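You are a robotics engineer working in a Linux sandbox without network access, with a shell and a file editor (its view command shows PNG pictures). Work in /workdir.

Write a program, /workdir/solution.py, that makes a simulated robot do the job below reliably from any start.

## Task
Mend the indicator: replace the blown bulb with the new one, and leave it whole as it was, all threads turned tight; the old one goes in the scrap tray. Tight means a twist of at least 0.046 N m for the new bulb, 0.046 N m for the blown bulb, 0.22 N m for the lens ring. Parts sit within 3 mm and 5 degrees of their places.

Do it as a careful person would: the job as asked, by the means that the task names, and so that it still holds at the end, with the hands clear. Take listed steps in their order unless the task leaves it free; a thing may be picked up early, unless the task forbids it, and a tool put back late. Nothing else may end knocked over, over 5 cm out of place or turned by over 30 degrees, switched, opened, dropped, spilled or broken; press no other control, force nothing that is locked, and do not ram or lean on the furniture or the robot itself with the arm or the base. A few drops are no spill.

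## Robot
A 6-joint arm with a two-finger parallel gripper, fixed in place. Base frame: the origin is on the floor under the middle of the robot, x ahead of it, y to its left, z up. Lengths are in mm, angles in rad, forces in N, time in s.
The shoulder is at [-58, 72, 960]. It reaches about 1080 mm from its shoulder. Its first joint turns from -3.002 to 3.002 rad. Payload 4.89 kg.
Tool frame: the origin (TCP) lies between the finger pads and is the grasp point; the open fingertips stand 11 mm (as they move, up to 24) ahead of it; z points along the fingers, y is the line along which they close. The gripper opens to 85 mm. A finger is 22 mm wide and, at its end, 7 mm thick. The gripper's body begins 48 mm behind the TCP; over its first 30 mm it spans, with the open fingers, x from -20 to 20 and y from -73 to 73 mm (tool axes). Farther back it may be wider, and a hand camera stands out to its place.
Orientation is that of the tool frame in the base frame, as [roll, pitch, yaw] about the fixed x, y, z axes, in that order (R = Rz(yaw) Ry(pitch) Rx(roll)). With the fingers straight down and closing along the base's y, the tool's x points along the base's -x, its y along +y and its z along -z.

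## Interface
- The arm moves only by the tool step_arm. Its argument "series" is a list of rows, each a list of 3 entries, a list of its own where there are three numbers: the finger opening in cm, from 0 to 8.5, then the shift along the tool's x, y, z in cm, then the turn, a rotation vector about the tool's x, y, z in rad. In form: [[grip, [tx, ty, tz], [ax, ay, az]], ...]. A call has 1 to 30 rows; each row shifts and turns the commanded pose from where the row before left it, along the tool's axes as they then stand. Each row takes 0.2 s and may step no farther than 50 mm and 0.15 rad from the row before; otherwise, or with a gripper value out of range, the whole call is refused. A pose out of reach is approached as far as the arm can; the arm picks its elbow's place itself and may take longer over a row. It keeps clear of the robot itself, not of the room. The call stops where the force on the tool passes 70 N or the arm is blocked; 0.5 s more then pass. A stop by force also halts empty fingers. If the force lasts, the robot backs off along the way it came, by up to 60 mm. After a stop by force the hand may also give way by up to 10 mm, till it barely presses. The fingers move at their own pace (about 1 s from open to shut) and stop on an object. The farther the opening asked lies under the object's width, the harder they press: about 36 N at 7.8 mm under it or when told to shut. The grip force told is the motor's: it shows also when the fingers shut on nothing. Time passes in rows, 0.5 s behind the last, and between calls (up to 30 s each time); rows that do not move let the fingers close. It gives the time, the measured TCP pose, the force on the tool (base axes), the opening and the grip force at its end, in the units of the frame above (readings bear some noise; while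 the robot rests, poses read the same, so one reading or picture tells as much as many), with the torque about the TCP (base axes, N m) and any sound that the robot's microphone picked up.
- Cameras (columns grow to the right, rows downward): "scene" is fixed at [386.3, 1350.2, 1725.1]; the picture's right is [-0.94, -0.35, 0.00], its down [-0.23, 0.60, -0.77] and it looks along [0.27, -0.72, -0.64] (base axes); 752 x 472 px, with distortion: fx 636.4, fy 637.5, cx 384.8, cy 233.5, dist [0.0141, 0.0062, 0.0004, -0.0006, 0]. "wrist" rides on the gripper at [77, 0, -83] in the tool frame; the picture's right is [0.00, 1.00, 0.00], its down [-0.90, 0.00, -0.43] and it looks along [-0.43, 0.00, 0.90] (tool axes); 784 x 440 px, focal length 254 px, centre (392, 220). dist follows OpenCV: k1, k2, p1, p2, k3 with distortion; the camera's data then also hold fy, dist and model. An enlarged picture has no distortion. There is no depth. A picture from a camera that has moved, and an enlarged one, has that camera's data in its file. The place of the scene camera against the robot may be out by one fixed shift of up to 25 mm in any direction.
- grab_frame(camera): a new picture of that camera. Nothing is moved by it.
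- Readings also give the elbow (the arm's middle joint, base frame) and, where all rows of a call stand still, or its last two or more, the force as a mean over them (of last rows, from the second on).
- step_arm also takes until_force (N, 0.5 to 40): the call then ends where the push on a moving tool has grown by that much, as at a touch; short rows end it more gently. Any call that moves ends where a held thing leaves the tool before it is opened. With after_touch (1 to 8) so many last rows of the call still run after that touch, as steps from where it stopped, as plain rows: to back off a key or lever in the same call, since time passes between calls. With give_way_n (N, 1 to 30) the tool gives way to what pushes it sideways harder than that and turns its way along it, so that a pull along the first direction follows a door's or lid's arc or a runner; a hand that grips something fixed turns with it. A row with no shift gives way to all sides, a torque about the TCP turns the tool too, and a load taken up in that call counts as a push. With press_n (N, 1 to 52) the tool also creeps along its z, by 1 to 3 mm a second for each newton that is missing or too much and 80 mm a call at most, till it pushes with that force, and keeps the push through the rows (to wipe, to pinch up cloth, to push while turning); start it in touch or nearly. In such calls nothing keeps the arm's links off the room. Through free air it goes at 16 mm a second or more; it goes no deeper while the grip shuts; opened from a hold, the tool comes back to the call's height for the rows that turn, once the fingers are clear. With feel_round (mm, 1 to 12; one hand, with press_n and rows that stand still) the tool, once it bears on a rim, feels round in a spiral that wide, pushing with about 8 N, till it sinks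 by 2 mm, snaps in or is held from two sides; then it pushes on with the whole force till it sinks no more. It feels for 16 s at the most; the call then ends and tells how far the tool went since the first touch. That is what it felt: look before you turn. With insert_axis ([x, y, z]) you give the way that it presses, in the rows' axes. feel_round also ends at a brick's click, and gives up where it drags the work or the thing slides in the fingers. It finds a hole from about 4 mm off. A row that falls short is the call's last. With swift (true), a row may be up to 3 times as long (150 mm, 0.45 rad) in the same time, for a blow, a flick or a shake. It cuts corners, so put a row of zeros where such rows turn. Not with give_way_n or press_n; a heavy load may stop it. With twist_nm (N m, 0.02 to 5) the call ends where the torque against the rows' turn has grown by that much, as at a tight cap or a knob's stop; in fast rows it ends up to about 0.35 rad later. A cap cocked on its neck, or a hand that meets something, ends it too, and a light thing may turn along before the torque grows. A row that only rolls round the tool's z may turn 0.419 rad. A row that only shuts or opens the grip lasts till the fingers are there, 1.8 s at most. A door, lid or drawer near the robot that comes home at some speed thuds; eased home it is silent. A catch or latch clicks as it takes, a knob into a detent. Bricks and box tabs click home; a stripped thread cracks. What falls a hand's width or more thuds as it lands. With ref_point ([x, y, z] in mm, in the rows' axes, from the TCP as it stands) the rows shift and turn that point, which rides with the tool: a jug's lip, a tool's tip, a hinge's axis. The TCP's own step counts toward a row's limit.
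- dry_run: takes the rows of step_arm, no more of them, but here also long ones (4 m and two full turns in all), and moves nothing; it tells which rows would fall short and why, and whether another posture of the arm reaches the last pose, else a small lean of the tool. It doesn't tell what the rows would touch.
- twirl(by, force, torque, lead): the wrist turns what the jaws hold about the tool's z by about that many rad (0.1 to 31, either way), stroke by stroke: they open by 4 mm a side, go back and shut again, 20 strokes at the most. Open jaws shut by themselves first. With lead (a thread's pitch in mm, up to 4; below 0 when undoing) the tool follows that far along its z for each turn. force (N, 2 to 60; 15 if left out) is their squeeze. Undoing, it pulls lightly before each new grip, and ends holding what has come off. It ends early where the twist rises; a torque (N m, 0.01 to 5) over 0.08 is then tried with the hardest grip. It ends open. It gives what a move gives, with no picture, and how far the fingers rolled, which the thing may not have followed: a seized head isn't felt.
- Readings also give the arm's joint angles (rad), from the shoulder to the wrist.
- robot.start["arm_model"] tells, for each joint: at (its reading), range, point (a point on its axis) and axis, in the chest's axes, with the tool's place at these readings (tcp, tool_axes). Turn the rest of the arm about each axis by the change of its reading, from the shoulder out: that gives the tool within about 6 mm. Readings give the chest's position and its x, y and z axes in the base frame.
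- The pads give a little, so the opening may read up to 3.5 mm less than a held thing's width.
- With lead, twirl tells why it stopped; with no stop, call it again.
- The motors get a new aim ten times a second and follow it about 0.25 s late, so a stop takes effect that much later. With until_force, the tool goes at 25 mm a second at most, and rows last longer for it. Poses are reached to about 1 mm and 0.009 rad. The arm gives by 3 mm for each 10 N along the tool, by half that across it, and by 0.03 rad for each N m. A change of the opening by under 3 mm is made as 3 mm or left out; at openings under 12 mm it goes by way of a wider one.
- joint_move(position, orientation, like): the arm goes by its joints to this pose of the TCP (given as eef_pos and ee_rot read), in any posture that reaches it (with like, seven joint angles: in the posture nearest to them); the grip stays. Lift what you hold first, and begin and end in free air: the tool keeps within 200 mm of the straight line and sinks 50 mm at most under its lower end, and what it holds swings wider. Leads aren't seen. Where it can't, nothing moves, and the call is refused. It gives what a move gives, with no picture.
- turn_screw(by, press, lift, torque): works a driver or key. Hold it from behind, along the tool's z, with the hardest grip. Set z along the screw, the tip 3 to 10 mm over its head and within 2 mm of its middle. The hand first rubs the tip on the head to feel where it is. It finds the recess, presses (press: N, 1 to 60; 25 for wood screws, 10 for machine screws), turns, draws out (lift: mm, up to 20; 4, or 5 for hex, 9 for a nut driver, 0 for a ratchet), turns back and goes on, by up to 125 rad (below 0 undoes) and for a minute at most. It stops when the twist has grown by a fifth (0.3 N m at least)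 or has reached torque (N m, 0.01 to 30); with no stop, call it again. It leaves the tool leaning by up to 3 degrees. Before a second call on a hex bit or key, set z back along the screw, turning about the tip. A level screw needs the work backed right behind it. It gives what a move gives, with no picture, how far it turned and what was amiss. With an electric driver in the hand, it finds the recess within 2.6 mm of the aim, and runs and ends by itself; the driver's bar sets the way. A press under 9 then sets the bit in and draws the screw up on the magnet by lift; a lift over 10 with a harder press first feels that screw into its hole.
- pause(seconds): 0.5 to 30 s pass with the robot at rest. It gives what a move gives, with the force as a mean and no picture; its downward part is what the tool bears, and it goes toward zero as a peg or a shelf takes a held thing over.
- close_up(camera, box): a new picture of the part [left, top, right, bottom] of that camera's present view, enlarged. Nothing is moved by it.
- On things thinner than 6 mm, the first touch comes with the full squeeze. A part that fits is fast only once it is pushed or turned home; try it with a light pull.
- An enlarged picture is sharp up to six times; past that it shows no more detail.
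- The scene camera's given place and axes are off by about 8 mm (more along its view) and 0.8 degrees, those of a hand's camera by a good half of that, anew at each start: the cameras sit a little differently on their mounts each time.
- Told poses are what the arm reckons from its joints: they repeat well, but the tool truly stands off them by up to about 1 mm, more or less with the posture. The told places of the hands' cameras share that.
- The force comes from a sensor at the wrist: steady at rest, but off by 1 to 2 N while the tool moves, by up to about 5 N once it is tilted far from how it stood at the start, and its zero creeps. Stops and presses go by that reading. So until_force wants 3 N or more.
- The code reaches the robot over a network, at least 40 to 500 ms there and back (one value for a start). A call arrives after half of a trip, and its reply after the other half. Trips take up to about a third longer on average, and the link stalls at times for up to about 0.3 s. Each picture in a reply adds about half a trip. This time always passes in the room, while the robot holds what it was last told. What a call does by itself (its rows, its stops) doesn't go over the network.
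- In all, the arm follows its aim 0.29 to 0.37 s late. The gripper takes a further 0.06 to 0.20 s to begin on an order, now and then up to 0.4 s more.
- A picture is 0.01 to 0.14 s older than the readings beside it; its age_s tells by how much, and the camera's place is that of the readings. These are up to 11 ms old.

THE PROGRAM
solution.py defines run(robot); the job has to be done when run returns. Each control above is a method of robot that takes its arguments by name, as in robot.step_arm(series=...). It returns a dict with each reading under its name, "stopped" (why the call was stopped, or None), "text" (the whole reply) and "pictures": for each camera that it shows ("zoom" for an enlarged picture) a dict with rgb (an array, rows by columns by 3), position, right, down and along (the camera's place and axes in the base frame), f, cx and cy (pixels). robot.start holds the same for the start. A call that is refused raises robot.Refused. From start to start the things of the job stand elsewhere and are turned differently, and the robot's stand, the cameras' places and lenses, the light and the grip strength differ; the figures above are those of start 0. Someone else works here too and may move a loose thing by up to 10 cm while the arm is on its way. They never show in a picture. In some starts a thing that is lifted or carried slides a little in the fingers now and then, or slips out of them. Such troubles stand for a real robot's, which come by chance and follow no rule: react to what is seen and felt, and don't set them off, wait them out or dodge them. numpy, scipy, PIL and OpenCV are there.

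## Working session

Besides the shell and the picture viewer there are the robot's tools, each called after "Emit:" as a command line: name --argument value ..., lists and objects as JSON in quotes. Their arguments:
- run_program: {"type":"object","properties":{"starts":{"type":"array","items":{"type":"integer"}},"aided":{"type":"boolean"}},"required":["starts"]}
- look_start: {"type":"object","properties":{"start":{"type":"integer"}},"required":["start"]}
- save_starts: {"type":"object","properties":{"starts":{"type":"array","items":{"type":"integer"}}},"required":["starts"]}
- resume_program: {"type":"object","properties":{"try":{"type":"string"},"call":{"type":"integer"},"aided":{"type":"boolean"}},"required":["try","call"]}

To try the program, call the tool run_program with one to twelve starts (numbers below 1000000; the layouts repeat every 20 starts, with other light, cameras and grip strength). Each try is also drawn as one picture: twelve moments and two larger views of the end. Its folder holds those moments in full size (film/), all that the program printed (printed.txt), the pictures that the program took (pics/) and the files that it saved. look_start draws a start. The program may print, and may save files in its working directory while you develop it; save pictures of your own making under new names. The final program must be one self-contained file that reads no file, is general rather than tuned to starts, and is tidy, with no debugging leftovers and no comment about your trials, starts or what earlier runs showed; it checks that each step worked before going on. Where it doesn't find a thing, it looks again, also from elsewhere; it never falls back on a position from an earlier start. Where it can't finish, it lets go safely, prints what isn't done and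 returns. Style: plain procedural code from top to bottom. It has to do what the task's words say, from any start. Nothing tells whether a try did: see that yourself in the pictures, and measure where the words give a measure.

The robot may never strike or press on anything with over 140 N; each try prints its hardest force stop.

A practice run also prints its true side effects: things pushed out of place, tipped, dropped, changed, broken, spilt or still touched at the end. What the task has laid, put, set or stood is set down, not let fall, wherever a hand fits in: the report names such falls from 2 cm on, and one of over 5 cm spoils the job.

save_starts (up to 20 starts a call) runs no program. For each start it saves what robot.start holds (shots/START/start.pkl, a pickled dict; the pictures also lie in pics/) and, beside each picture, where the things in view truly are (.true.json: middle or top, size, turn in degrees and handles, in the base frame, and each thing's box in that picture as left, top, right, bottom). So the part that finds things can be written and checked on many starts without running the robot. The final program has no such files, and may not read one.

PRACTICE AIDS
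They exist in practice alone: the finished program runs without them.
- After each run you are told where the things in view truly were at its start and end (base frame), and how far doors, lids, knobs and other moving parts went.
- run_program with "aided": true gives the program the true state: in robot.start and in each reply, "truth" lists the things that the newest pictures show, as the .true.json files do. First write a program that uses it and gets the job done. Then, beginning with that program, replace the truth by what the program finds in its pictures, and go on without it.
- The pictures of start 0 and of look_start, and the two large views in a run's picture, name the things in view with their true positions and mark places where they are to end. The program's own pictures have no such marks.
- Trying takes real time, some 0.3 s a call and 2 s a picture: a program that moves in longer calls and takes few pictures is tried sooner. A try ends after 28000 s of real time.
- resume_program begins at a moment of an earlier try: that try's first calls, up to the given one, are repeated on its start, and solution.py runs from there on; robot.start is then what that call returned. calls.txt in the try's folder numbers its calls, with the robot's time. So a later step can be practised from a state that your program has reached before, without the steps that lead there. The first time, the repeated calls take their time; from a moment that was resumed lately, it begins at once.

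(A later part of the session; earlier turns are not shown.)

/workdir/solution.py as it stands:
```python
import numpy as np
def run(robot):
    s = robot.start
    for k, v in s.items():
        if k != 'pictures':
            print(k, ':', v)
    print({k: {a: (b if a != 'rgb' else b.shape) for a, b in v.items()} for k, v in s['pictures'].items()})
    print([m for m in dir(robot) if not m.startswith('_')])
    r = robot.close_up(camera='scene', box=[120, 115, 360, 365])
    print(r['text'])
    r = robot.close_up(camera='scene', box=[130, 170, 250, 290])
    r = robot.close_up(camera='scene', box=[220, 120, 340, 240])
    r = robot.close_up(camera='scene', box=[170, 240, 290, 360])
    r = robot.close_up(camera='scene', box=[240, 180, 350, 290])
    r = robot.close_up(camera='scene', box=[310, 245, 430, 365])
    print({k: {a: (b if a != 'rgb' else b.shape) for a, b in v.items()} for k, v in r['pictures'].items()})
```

View /workdir/pics/s0.png

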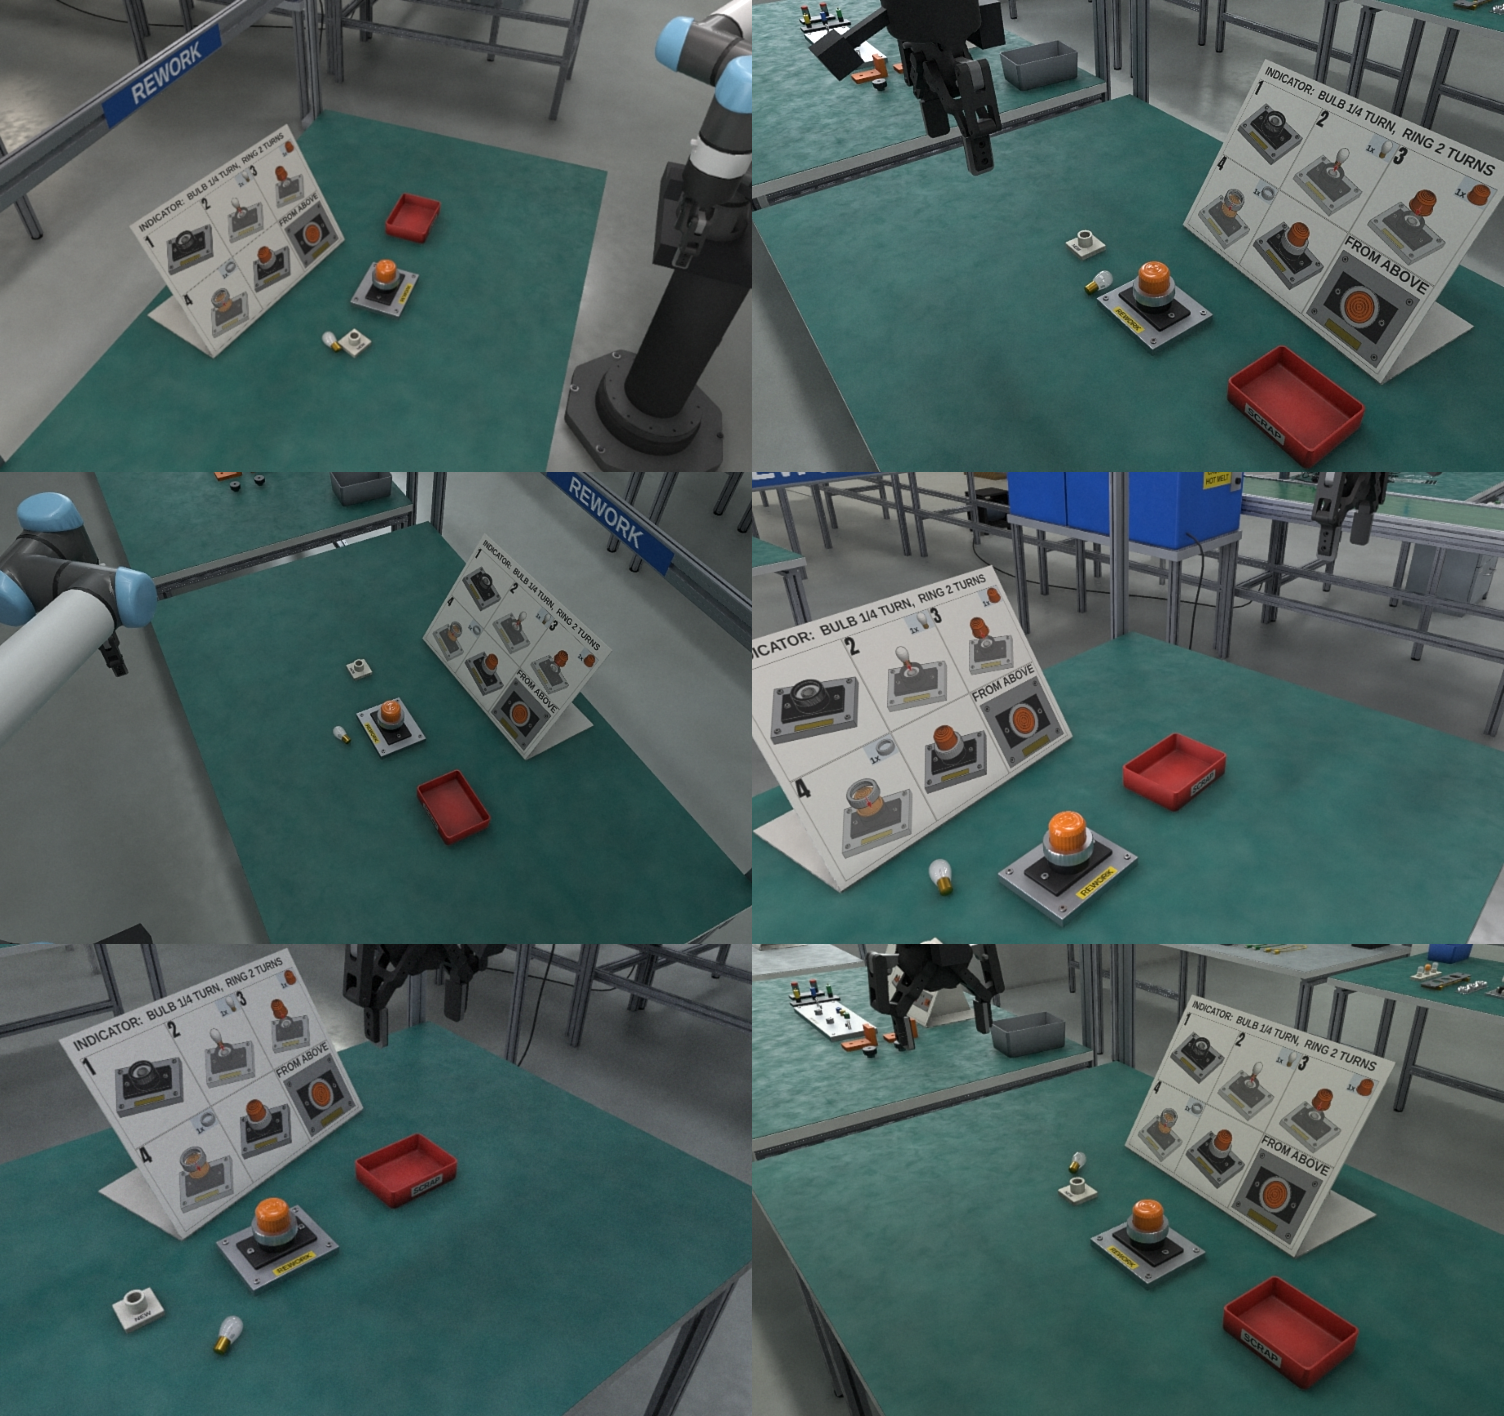

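View /workdir/pics/s6.png

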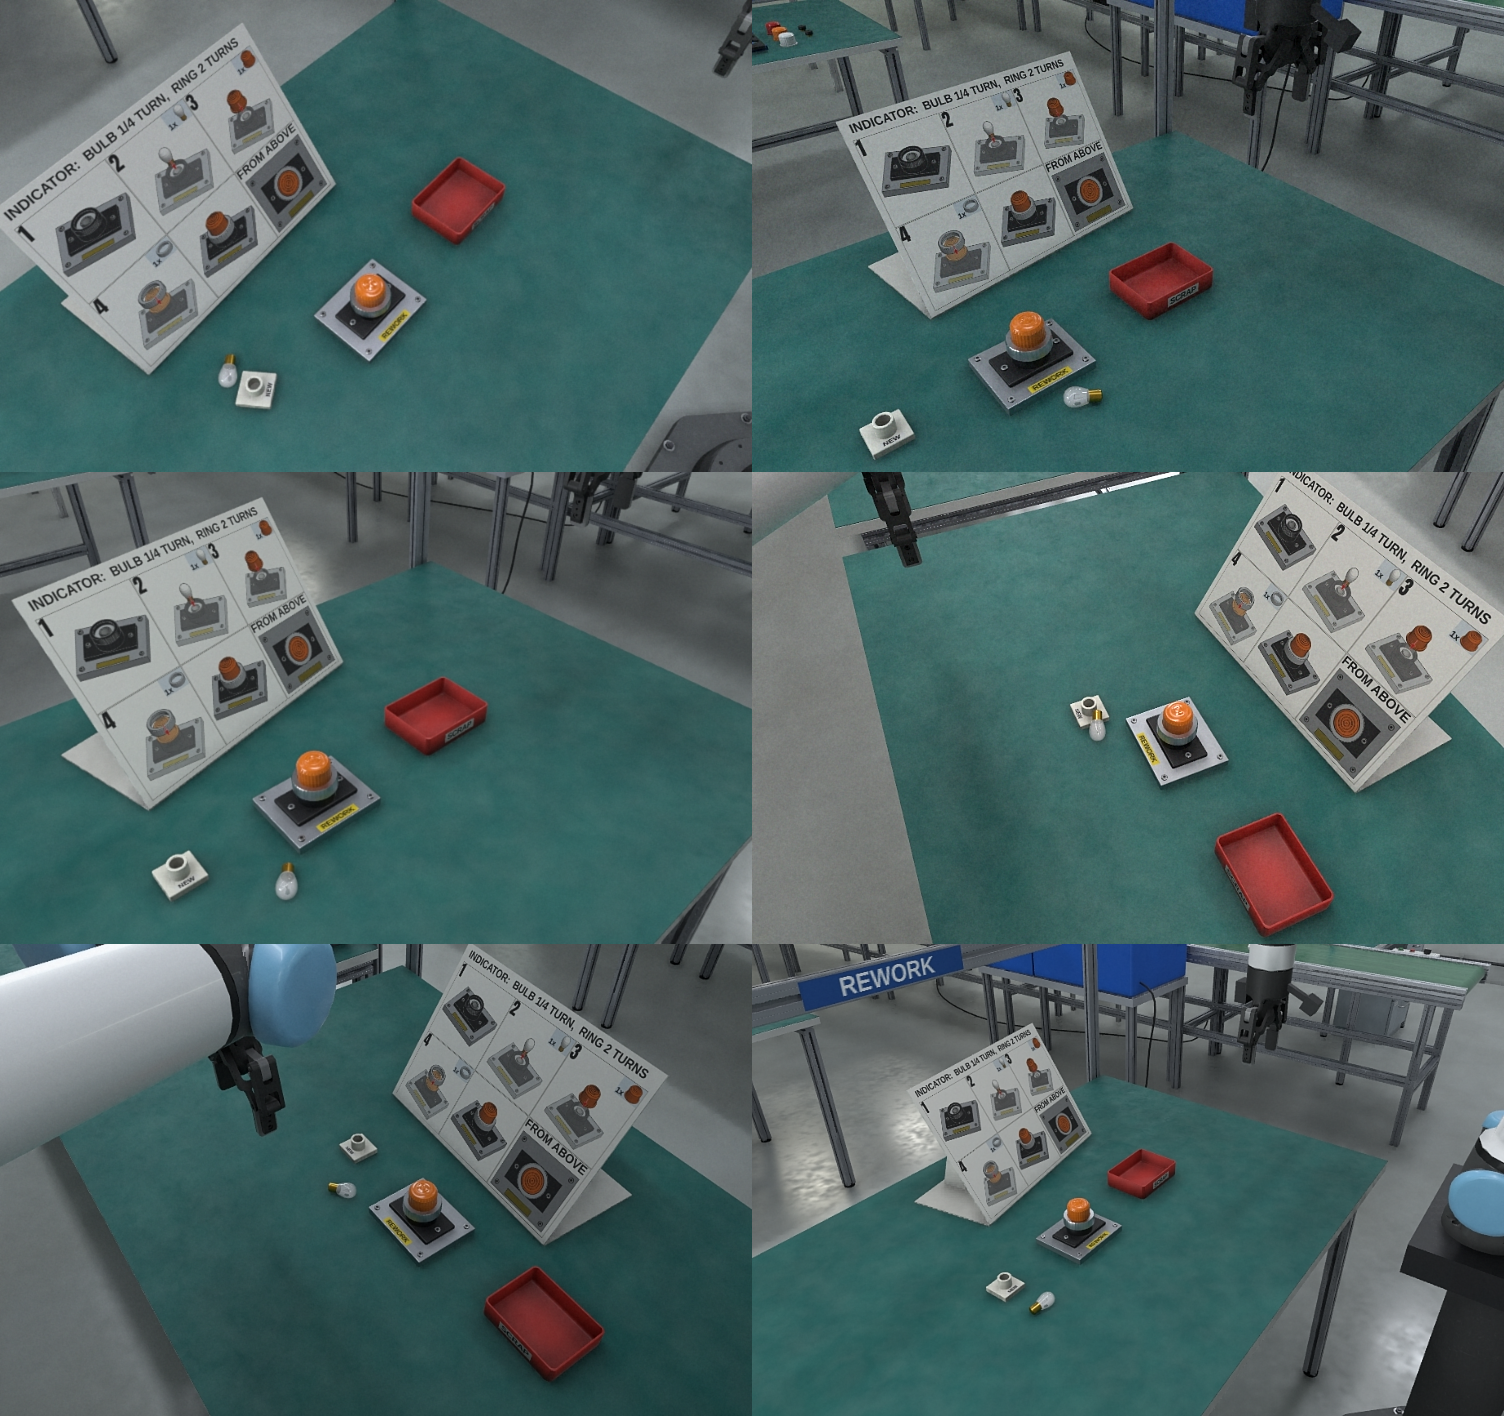

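View /workdir/pics/s12.png

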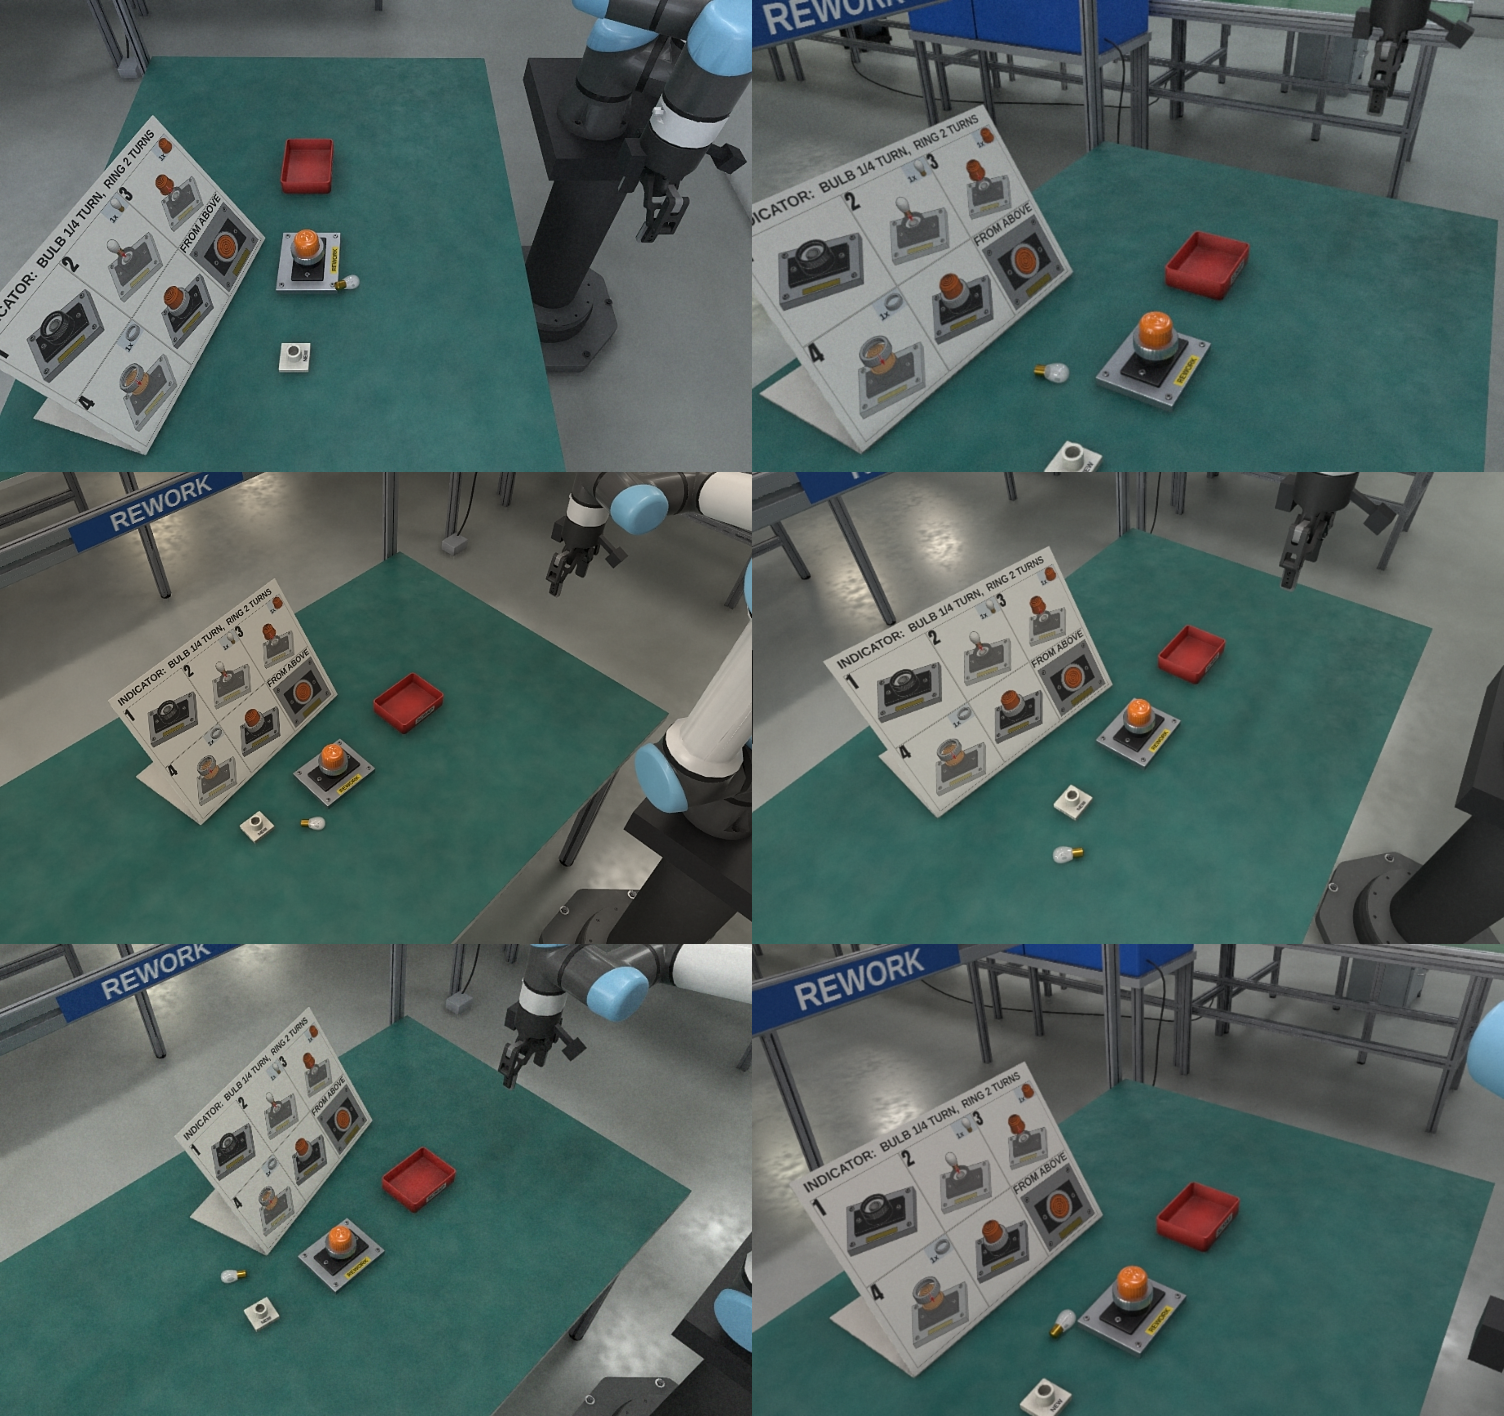

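```bash
cd /workdir; mkdir -p dev; cat > dev/lib0.py <<'EOF'
import numpy as np, cv2, pickle
from scipy.spatial.transform import Rotation as Rot
np.set_printoptions(precision=2, suppress=True, linewidth=150)
class S: pass
def init(robot):
    S.robot = robot; note(robot.start); S.grip = min(85, robot.start['width'])
def note(r, tag=None):
    if 'eef_pos' in r:
        S.p = np.array(r['eef_pos'], float); S.R = Rot.from_euler('xyz', r['ee_rot']).as_matrix(); S.r = r
    if tag: print('--', tag, '|', ' ; '.join(l for l in r['text'].split('\n') if not l.startswith(('chest','elbow'))))
    return r
def down(yaw, tilt=0.0):
    return (Rot.from_euler('z', yaw) * Rot.from_euler('y', np.pi + tilt)).as_matrix()
def rows_to(p0, R0, p1, R1, grip, step=40., turn=0.14):
    rv = Rot.from_matrix(R0.T @ R1).as_rotvec()
    n = max(1, int(np.ceil(max(np.linalg.norm(p1 - p0) / step, np.linalg.norm(rv) / turn))))
    rows = []
    for i in range(n):
        Ri = R0 @ Rot.from_rotvec(rv * i / n).as_matrix()
        rows.append([grip / 10, (Ri.T @ (p1 - p0) / n / 10).tolist(), (rv / n).tolist()])
    return rows
def go(p, R=None, grip=None, step=40., turn=0.14, tag=None, still=0, **kw):
    if grip is not None: S.grip = grip
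    R = S.R if R is None else R
    rows = rows_to(S.p, S.R, np.array(p, float), R, S.grip, step, turn) + [[S.grip/10,[0,0,0],[0,0,0]]]*still
    for i in range(0, len(rows), 30):
        r = note(S.robot.step_arm(series=rows[i:i + 30], **kw), tag)
        if r['stopped']: break
    return r
def jaws(w, tag=None, n=1):
    S.grip = w
    return note(S.robot.step_arm(series=[[w / 10, [0, 0, 0], [0, 0, 0]]]*n), tag)
def truth(r, name):
    for t in r.get('truth', []):
        if t['name'] == name and 'centre' in t: return t
def proj(pic, P):
    d = np.array(P, float) - pic['position']
    z = d @ pic['along']
    return np.array([pic['cx'] + pic['f'] * (d @ pic['right']) / z, pic['cy'] + pic['f'] * (d @ pic['down']) / z])
def zoom(P, k=4):
    pic = dict(position=S.p + S.R @ [77, 0, -83], right=S.R @ [0, 1, 0], down=S.R @ [-.903, 0, -.43], along=S.R @ [-.43, 0, .903], f=254.5, cx=392, cy=220)
    u, v = proj(pic, P); w, h = 392 / k, 220 / k
    u = np.clip(u, w, 784 - w); v = np.clip(v, h, 440 - h)
    return S.robot.close_up(camera='wrist', box=[int(u - w), int(v - h), int(u + w), int(v + h)])
EOF
cat > dev/e1.py <<'EOF'
def run(robot):
    init(robot)
    c = np.array(truth(robot.start, 'lens ring')['centre']); b = np.array(truth(robot.start, 'new bulb')['centre'])
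    r = go([c[0]-50, c[1], 1000], down(0), tag='over')
    print(r.keys(), r['pictures'].keys(), r.get('truth'))
    r = go([c[0], c[1], 880], down(0), tag='low')
    r = zoom(c, 2); print(r.keys(), r['text'], {k: v for k, v in r['pictures']['zoom'].items() if k != 'rgb'})
    r = go([c[0], c[1], 850], down(0), tag='low')
    r = zoom(c, 3)
    r = go([b[0], b[1], 850], down(0), tag='bulb')
    r = zoom(b, 4)
    r = go([b[0], b[1], 850], down(0), tag='bulb')
    r = robot.grab_frame(camera='wrist'); print(r.keys(), r['text'], r['truth'])
    r = go([c[0], c[1], 850], down(0), tag='low')
    r = go([c[0], c[1], 802], down(0), tag='ring', step=20)
    r = zoom(c, 2)
    r = jaws(62, 'jaws')
    r = jaws(56, 'jaws')
    r = zoom(c, 2)
    r = note(robot.pause(seconds=1), 'pause')
EOF
cat dev/lib0.py dev/e1.py > solution.py
```

```text
(no output)
```

Emit:
run_program --starts '[0]' --aided true

```text
start 0: the program ran to its end; ended at 20 s after 16 calls; force stops 0; side effects: rw ring is still touched; picture: runs/003_start0/film.png
truly, at the start (base frame, mm): indicator lens middle [700.0, 450.0, 802.0], turned -90.0 degrees; new bulb middle [746.0, 626.0, 751.0], turned 100.0 degrees; lens ring middle [700.0, 450.0, 787.0], turned -90.0 degrees; scrap tray top [720.0, 210.0, 744.0], turned -90.0 degrees
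truly, at the end (base frame, mm): indicator lens middle [700.0, 450.0, 803.0], turned -90.0 degrees; new bulb middle [746.0, 626.0, 751.0], turned 100.0 degrees; lens ring middle [700.0, 450.0, 787.0], turned -90.0 degrees; scrap tray top [720.0, 210.0, 744.0], turned -90.0 degrees; spare holder middle [706.0, 607.0, 754.0], turned -112.0 degrees; scrap tray middle [720.0, 210.0, 757.0], turned -90.0 degrees; leaflet middle [990.0, 514.0, 873.0], turned -103.0 degrees
aken [{'name': 'indicator lens', 'centre': [700.0, 450.0, 802.0], 'size': [50.0, 50.0, 41.0], 'yaw': -90.0, 'tilt': 0, 'foot_top_z': [782.0, 823.0]}, {'name': 'new bulb', 'centre': [746.0, 626.0, 751.0], 'size': [25.0, 25.0, 48.0], 'yaw': 100.0, 'tilt': 81, 'foot_top_z': [732.0, 769.0]}, {'name': 'lens ring', 'centre': [700.0, 450.0, 787.0], 'size': [60.0, 60.0, 16.0], 'yaw': -90.0, 'tilt': 0, 'foot_top_z': [779.0, 795.0]}, {'name': 'scrap tray', 'top': [720.0, 210.0, 744.0], 'size': [120.0, 90.0], 'yaw': -90.0}, {'name': 'spare holder', 'centre': [706.0, 607.0, 754.0], 'size': [48.0, 48.0, 29.0], 'yaw': -112.0, 'tilt': 0, 'foot_top_z': [740.0, 769.0]}, {'name': 'leaflet', 'centre': [990.0, 514.0, 873.0], 'size': [420.0, 193.0, 265.0], 'yaw': -103.0, 'tilt': 0, 'foot_top_z': [740.0, 1005.0]}, {'name': 'scrap tray', 'centre': [720.0, 210.0, 757.0], 'size': [130.0, 100.0, 35.0], 'yaw': -90.0, 'tilt': 0, 'foot_top_z': [740.0, 775.0]}]
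-- low | t: 12.7 ; eef_pos: [699.2, 449.9, 850.3] ; ee_rot: [3.14, 0.004, -3.141] ; ft_force: [0.4, 0.4, 0.0] ; torque: [-0.07, 0.09, 0.01] ; width: 85.2 ; gripper_force: 0.2 ; joint angles: [0.442, 0.819, 0.0, 1.168, 1.991, 1.571, 0.442] ; joints allow a turn about the tool's z of: [2.618, -3.491]
-- ring | t: 14.2 ; eef_pos: [700.0, 450.2, 801.9] ; ee_rot: [-3.137, -0.007, -3.142] ; ft_force: [0.8, 0.0, -0.2] ; torque: [0.0, 0.11, 0.02] ; width: 85.2 ; gripper_force: 0.0 ; joint angles: [0.442, 0.881, 0.0, 1.183, 2.056, 1.571, 0.442] ; joints allow a turn about the tool's z of: [2.618, -3.491]
-- jaws | t: 16.3 ; eef_pos: [700.2, 449.4, 802.2] ; ee_rot: [-3.137, -0.007, -3.142] ; ft_force: [0.4, 0.0, -0.1] ; mean force: [0.43, 0.08, -0.16] ; torque: [-0.01, 0.05, 0.02] ; width: 62.4 ; gripper_force: 0.1 ; joint angles: [0.44, 0.88, 0.0, 1.185, 2.056, 1.571, 0.442] ; joints allow a turn about the tool's z of: [2.618, -3.491]
-- jaws | t: 17.8 ; eef_pos: [700.2, 449.6, 802.3] ; ee_rot: [-3.138, -0.007, -3.142] ; ft_force: [0.0, -0.1, 0.2] ; mean force: [0.36, 0.39, 0.08] ; torque: [0.19, 0.04, -0.01] ; width: 59.5 ; gripper_force: 17.6 ; joint angles: [0.44, 0.88, 0.0, 1.185, 2.056, 1.571, 0.442] ; joints allow a turn about the tool's z of: [2.618, -3.491]
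-- pause | t: 19.9 ; eef_pos: [700.2, 449.6, 802.1] ; ee_rot: [-3.138, -0.007, -3.142] ; ft_force: [-0.1, -0.9, 0.2] ; mean force: [0.3, 0.23, 0.04] ; torque: [0.22, 0.09, -0.05] ; width: 59.5 ; gripper_force: 17.3 ; joint angles: [0.44, 0.88, 0.0, 1.185, 2.058, 1.571, 0.442]
```

```bash
cd /workdir; ls runs/003_start0/pics; cat runs/003_start0/calls.txt | cut -c1-150; cut -c1-420 runs/003_start0/printed.txt | head -12
cat > dev/mont.py <<'EOF'
import sys, cv2, numpy as np
def mont(files, out, cols=2, scale=1.0):
    ims = []
    for f in files:
        im = cv2.imread(f) if isinstance(f, str) else f
        im = cv2.resize(im, (int(784*scale), int(784*scale*im.shape[0]/im.shape[1])), interpolation=cv2.INTER_AREA)
        if isinstance(f, str): cv2.putText(im, f.split('/')[-1], (4, 14), 0, 0.45, (0, 255, 255), 1)
        ims.append(im)
    h = max(i.shape[0] for i in ims)
    ims = [cv2.copyMakeBorder(i, 0, h - i.shape[0], 0, 0, 0) for i in ims]
    while len(ims) % cols: ims.append(np.zeros_like(ims[0]))
    cv2.imwrite(out, np.vstack([np.hstack(ims[i:i + cols]) for i in range(0, len(ims), cols)]))
if __name__ == '__main__':
    mont(sys.argv[4:], sys.argv[1], int(sys.argv[2]), float(sys.argv[3]))
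EOF
python3 dev/mont.py pics/a.png 2 1 runs/003_start0/pics/*zoom.png runs/003_start0/pics/0[01][1-9]_wrist.png
```

```text
000_scene.json
000_scene.png
000_wrist.json
000_wrist.png
003_zoom.json
003_zoom.png
006_zoom.json
006_zoom.png
008_zoom.json
008_zoom.png
011_wrist.json
011_wrist.png
014_zoom.json
014_zoom.png
018_zoom.json
018_zoom.png
1 3.2 s step_arm
2 4.8 s step_arm
3 5.1 s close_up
4 6.3 s step_arm
5 6.6 s close_up
6 8.9 s step_arm
7 9.2 s close_up
8 10.3 s step_arm
9 10.6 s grab_frame
10 12.7 s step_arm
11 14.2 s step_arm
12 14.5 s close_up
13 16.3 s step_arm
14 17.8 s step_arm
15 18.0 s close_up
16 19.9 s pause
-- over | t: 3.2 ; eef_pos: [650.4, 450.6, 999.2] ; ee_rot: [-3.14, -0.003, 3.141] ; ft_force: [0.7, 0.3, -0.1] ; torque: [-0.07, 0.07, 0.0] ; width: 85.2 ; gripper_force: 0.1 ; joint angles: [0.471, 0.614, 0.0, 1.124, 1.735, 1.571, 0.471] ; joints allow a turn about the tool's z of: [2.443, -3.491]
dict_keys(['stopped', 'text', 't', 'eef_pos', 'ee_rot', 'ft_force', 'torque', 'width', 'gripper_force', 'joint angles', 'elbow', "joints allow a turn about the tool's z of", 'chest position', 'chest axes', 'truth', 'pictures']) dict_keys([]) [{'name': 'indicator lens', 'centre': [700.0, 450.0, 802.0], 'size': [50.0, 50.0, 41.0], 'yaw': -90.0, 'tilt': 0, 'foot_top_z': [782.0, 823.0]}, {'name': 'new bulb', 'centre': [7
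-- low | t: 4.8 ; eef_pos: [699.7, 450.3, 880.7] ; ee_rot: [3.141, 0.004, -3.141] ; ft_force: [0.2, 0.1, -0.1] ; torque: [-0.01, 0.05, 0.0] ; width: 85.2 ; gripper_force: 0.0 ; joint angles: [0.442, 0.792, 0.0, 1.133, 1.929, 1.571, 0.442] ; joints allow a turn about the tool's z of: [2.618, -3.491]
dict_keys(['stopped', 'text', '2.00 times; it has an f, cx and cy of its own', 'truth', 'pictures']) 2.00 times; it has an f, cx and cy of its own {'position': array([621.5, 450. , 962.8]), 'right': array([-0.,  1.,  0.]), 'down': array([ 0.9 , -0.  ,  0.43]), 'along': array([ 0.43,  0.  , -0.9 ]), 'f': 508.9, 'cx': 394.0, 'cy': 238.0, 'age_s': 0.035}
-- low | t: 6.3 ; eef_pos: [699.6, 450.2, 849.6] ; ee_rot: [3.141, 0.004, -3.141] ; ft_force: [0.8, 0.2, 0.0] ; torque: [-0.05, 0.12, 0.01] ; width: 85.2 ; gripper_force: 0.0 ; joint angles: [0.442, 0.822, 0.0, 1.164, 1.99, 1.573, 0.442] ; joints allow a turn about the tool's z of: [2.618, -3.491]
-- bulb | t: 8.9 ; eef_pos: [741.6, 612.4, 849.1] ; ee_rot: [3.137, -0.002, 3.142] ; ft_force: [0.5, 0.0, -0.2] ; torque: [-0.01, 0.07, 0.01] ; width: 85.2 ; gripper_force: 0.0 ; joint angles: [0.583, 1.379, 0.0, 0.065, 1.443, 1.566, 0.585] ; out of reach, approached as far as the arm can: row 5 (row 5: joint 3 at its end (1 is at the shoulder); short by 14.0 mm and 0.0 rad) ; joints allow a turn about the tool's z o
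-- bulb | t: 10.3 ; eef_pos: [742.0, 614.6, 849.6] ; ee_rot: [3.133, 0.002, -3.141] ; ft_force: [0.5, 0.3, -0.1] ; torque: [-0.05, 0.08, 0.0] ; width: 85.2 ; gripper_force: 0.1 ; joint angles: [0.585, 1.4, 0.0, 0.019, 1.426, 1.566, 0.586] ; out of reach, approached as far as the arm can: row 1 (row 1: joint 3 at its end (1 is at the shoulder); short by 13.0 mm and 0.0 rad) ; joints allow a turn about the tool's z of:
dict_keys(['stopped', 'text', 'taken', 'truth', 'pictures']) taken [{'name': 'indicator lens', 'centre': [700.0, 450.0, 802.0], 'size': [50.0, 50.0, 41.0], 'yaw': -90.0, 'tilt': 0, 'foot_top_z': [782.0, 823.0]}, {'name': 'new bulb', 'centre': [746.0, 626.0, 751.0], 'size': [25.0, 25.0, 48.0], 'yaw': 100.0, 'tilt': 81, 'foot_top_z': [732.0, 769.0]}, {'name': 'lens ring', 'centre': [700.0, 450.0, 787.0], 'size': [60.0,
-- low | t: 12.7 ; eef_pos: [699.2, 449.9, 850.3] ; ee_rot: [3.14, 0.004, -3.141] ; ft_force: [0.4, 0.4, 0.0] ; torque: [-0.07, 0.09, 0.01] ; width: 85.2 ; gripper_force: 0.2 ; joint angles: [0.442, 0.819, 0.0, 1.168, 1.991, 1.571, 0.442] ; joints allow a turn about the tool's z of: [2.618, -3.491]
-- ring | t: 14.2 ; eef_pos: [700.0, 450.2, 801.9] ; ee_rot: [-3.137, -0.007, -3.142] ; ft_force: [0.8, 0.0, -0.2] ; torque: [0.0, 0.11, 0.02] ; width: 85.2 ; gripper_force: 0.0 ; joint angles: [0.442, 0.881, 0.0, 1.183, 2.056, 1.571, 0.442] ; joints allow a turn about the tool's z of: [2.618, -3.491]
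-- jaws | t: 16.3 ; eef_pos: [700.2, 449.4, 802.2] ; ee_rot: [-3.137, -0.007, -3.142] ; ft_force: [0.4, 0.0, -0.1] ; mean force: [0.43, 0.08, -0.16] ; torque: [-0.01, 0.05, 0.02] ; width: 62.4 ; gripper_force: 0.1 ; joint angles: [0.44, 0.88, 0.0, 1.185, 2.056, 1.571, 0.442] ; joints allow a turn about the tool's z of: [2.618, -3.491]
-- jaws | t: 17.8 ; eef_pos: [700.2, 449.6, 802.3] ; ee_rot: [-3.138, -0.007, -3.142] ; ft_force: [0.0, -0.1, 0.2] ; mean force: [0.36, 0.39, 0.08] ; torque: [0.19, 0.04, -0.01] ; width: 59.5 ; gripper_force: 17.6 ; joint angles: [0.44, 0.88, 0.0, 1.185, 2.056, 1.571, 0.442] ; joints allow a turn about the tool's z of: [2.618, -3.491]
```

View /workdir/pics/a.png

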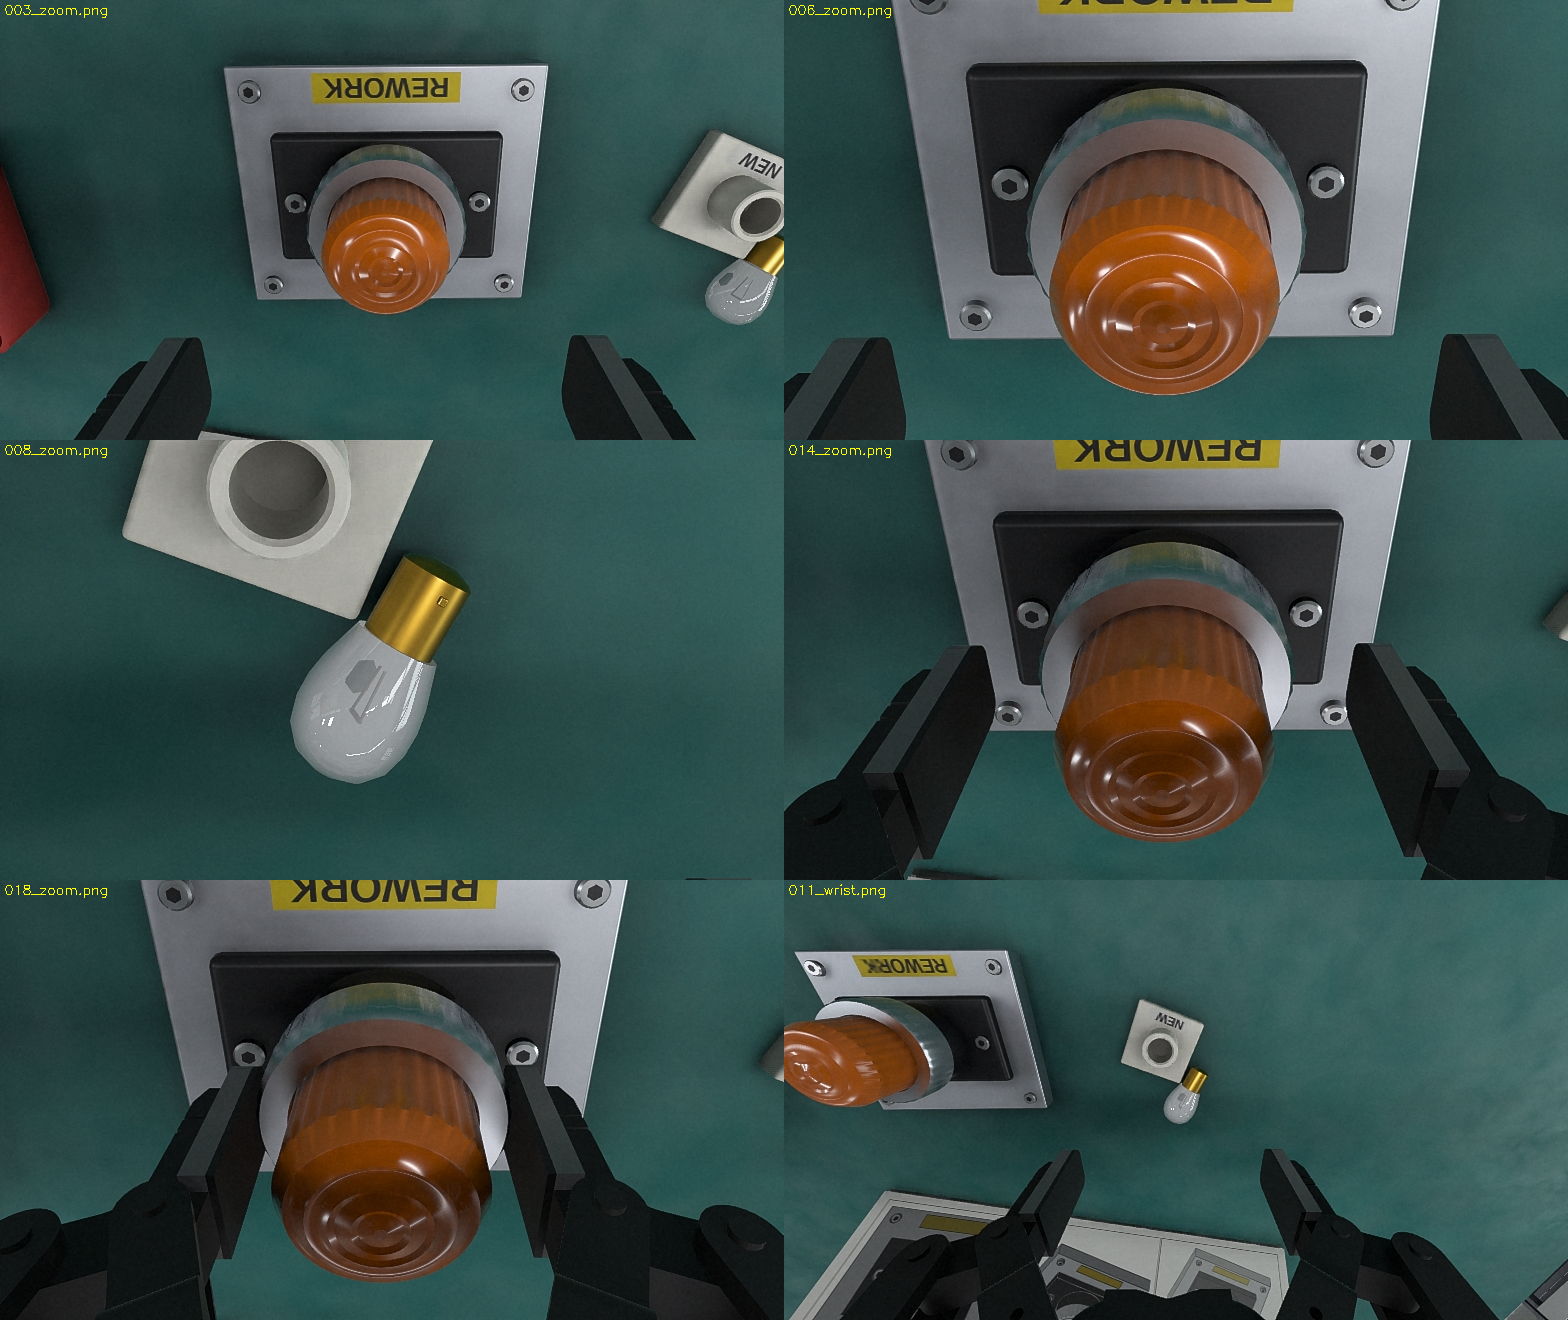

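```bash
cd /workdir; sed -i "s/if not l.startswith(('chest','elbow'))/if not l.startswith(('chest','elbow','joint'))/" dev/lib0.py; cat > dev/e2.py <<'EOF'
def T(r, *names):
    r = S.robot.grab_frame(camera='wrist')
    for t in r['truth']:
        if t['name'] in names and 'centre' in t: print('   T', t['name'], t['centre'], t['yaw'], t['tilt'], t['foot_top_z'], t['size'])
    return r
def run(robot):
    init(robot)
    c = np.array(truth(robot.start, 'lens ring')['centre']); b = np.array(truth(robot.start, 'new bulb')['centre'])
    r = go([c[0]-50, c[1], 1000], down(0))
    r = go([c[0], c[1], 850], down(0), grip=72)
    r = go([c[0], c[1], 799], down(0), tag='ring', step=20)
    for i in range(6):
        r = note(robot.twirl(by=-3.0, force=15, lead=-2), 'twirl')
        print(r['joint angles'])
        T(r, 'lens ring', 'indicator lens')
        if r['width'] < 62: break
    S.grip = 55
    r = go(S.p + [0, 0, 45], step=10, tag='lift')
    T(r, 'lens ring', 'indicator lens')
    zoom([c[0], c[1], 810], 2)
    r = go([c[0]-120, c[1]-50, S.p[2]], down(0), tag='aside')
    r = go([c[0]-120, c[1]-50, 775], down(0), tag='aside')
    r = go([c[0]-120, c[1]-50, 750], down(0), tag='down', until_force=4, step=5)
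    jaws(75, 'open')
    r = go(S.p + [0, 0, 90], down(0))
    T(r, 'lens ring', 'indicator lens')
    zoom([c[0]-120, c[1]-50, 750], 3)
    r = go([c[0], c[1], 860], down(0))
    zoom([c[0], c[1], 795], 3)
    r = go([c[0], c[1], 815], down(0), step=20)
    jaws(38, 'lens')
    r = go(S.p + [0, 0, 50], step=10, tag='lift')
    T(r, 'lens ring', 'indicator lens', 'blown bulb')
    zoom([c[0], c[1], 830], 2)
    r = go([c[0]-120, c[1]+50, S.p[2]], down(0), tag='aside')
    r = go([c[0]-120, c[1]+50, 790], down(0), tag='aside')
    r = go([c[0]-120, c[1]+50, 760], down(0), tag='down', until_force=4, step=5)
    jaws(70, 'open')
    r = go(S.p + [0, 0, 90], down(0))
    zoom([c[0]-120, c[1]+50, 760], 3)
    r = go([c[0], c[1], 850], down(0))
    T(r, 'lens ring', 'indicator lens', 'blown bulb')
    zoom([c[0], c[1], 785], 4)
EOF
cat dev/lib0.py dev/e2.py > solution.py
```

```text
(no output)
```

Emit:
run_program --starts '[0]' --aided true

```text
start 0: the program ran to its end; ended at 160 s after 39 calls; force stops 0; side effects: none; picture: runs/004_start0/film.png
truly, at the start (base frame, mm): indicator lens middle [700.0, 450.0, 802.0], turned -90.0 degrees; new bulb middle [746.0, 626.0, 751.0], turned 100.0 degrees; lens ring middle [700.0, 450.0, 787.0], turned -90.0 degrees; scrap tray top [720.0, 210.0, 744.0], turned -90.0 degrees
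truly, at the end (base frame, mm): indicator lens middle [580.0, 500.0, 760.0], turned -90.0 degrees; new bulb middle [746.0, 626.0, 751.0], turned 100.0 degrees; lens ring middle [579.0, 401.0, 748.0], turned -152.0 degrees; blown bulb middle [700.0, 450.0, 790.0], turned -90.0 degrees; scrap tray top [720.0, 210.0, 744.0], turned -90.0 degrees; spare holder middle [706.0, 607.0, 754.0], turned -112.0 degrees; scrap tray middle [720.0, 210.0, 757.0], turned -90.0 degrees; leaflet middle [990.0, 514.0, 873.0], turned -103.0 degrees
ipper_force: 22.4
-- down | t: 136.1 ; eef_pos: [579.6, 400.4, 761.0] ; ee_rot: [-3.14, -0.002, 3.138] ; ft_force: [0.3, 0.3, 0.7] ; torque: [-0.02, 0.08, 0.01] ; width: 59.3 ; gripper_force: 22.0 ; stopped in row 5: the force on the tool changed by as much as was asked; the commanded pose now lies on the row's line, as far along as the tool got
-- open | t: 137.6 ; eef_pos: [579.6, 400.4, 761.0] ; ee_rot: [-3.14, -0.002, 3.138] ; ft_force: [0.5, -0.1, 0.3] ; mean force: [0.65, 0.06, 0.2] ; torque: [0.01, 0.08, 0.02] ; width: 75.6 ; gripper_force: 0.0
   T indicator lens [700.0, 450.0, 802.0] -90.0 0 [782.0, 823.0] [50.0, 50.0, 41.0]
   T lens ring [579.0, 401.0, 748.0] -152.0 0 [740.0, 756.0] [60.0, 60.0, 16.0]
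-- lens | t: 145.9 ; eef_pos: [700.1, 450.1, 814.4] ; ee_rot: [-3.14, 0.0, 3.138] ; ft_force: [0.8, -0.1, 0.0] ; mean force: [0.68, -0.51, 0.11] ; torque: [-0.04, 0.12, 0.02] ; width: 42.7 ; gripper_force: 17.3
-- lift | t: 147.8 ; eef_pos: [699.6, 450.0, 864.6] ; ee_rot: [-3.141, 0.0, 3.136] ; ft_force: [0.2, 0.3, -0.7] ; torque: [-0.04, 0.04, 0.01] ; width: 42.7 ; gripper_force: 17.0
   T indicator lens [700.0, 450.0, 853.0] -90.0 0 [832.0, 873.0] [50.0, 50.0, 41.0]
   T lens ring [579.0, 401.0, 748.0] -152.0 0 [740.0, 756.0] [60.0, 60.0, 16.0]
   T blown bulb [700.0, 450.0, 790.0] -90.0 0 [766.0, 814.0] [25.0, 25.0, 48.0]
-- aside | t: 150.5 ; eef_pos: [579.5, 499.8, 863.9] ; ee_rot: [-3.14, 0.003, -3.138] ; ft_force: [0.5, 0.0, -0.2] ; torque: [0.02, 0.08, 0.01] ; width: 42.7 ; gripper_force: 16.7
-- aside | t: 151.7 ; eef_pos: [580.6, 500.1, 790.4] ; ee_rot: [3.142, 0.005, -3.138] ; ft_force: [0.3, 0.2, -0.1] ; torque: [-0.03, 0.06, 0.02] ; width: 42.7 ; gripper_force: 16.7
-- down | t: 153.8 ; eef_pos: [580.4, 499.8, 772.3] ; ee_rot: [-3.14, 0.003, 3.136] ; ft_force: [0.5, 0.2, 0.3] ; torque: [-0.04, 0.1, 0.03] ; width: 42.7 ; gripper_force: 17.3 ; stopped in row 6: the force on the tool changed by as much as was asked; the commanded pose now lies on the row's line, as far along as the tool got
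-- open | t: 155.5 ; eef_pos: [580.4, 499.8, 772.3] ; ee_rot: [-3.14, 0.003, 3.136] ; ft_force: [0.5, 0.1, -0.2] ; mean force: [0.53, 0.15, -0.13] ; torque: [-0.02, 0.07, 0.03] ; width: 70.1 ; gripper_force: 0.1
   T indicator lens [580.0, 500.0, 760.0] -90.0 0 [740.0, 781.0] [50.0, 50.0, 41.0]
   T lens ring [579.0, 401.0, 748.0] -152.0 0 [740.0, 756.0] [60.0, 60.0, 16.0]
   T blown bulb [700.0, 450.0, 790.0] -90.0 0 [766.0, 814.0] [25.0, 25.0, 48.0]
```

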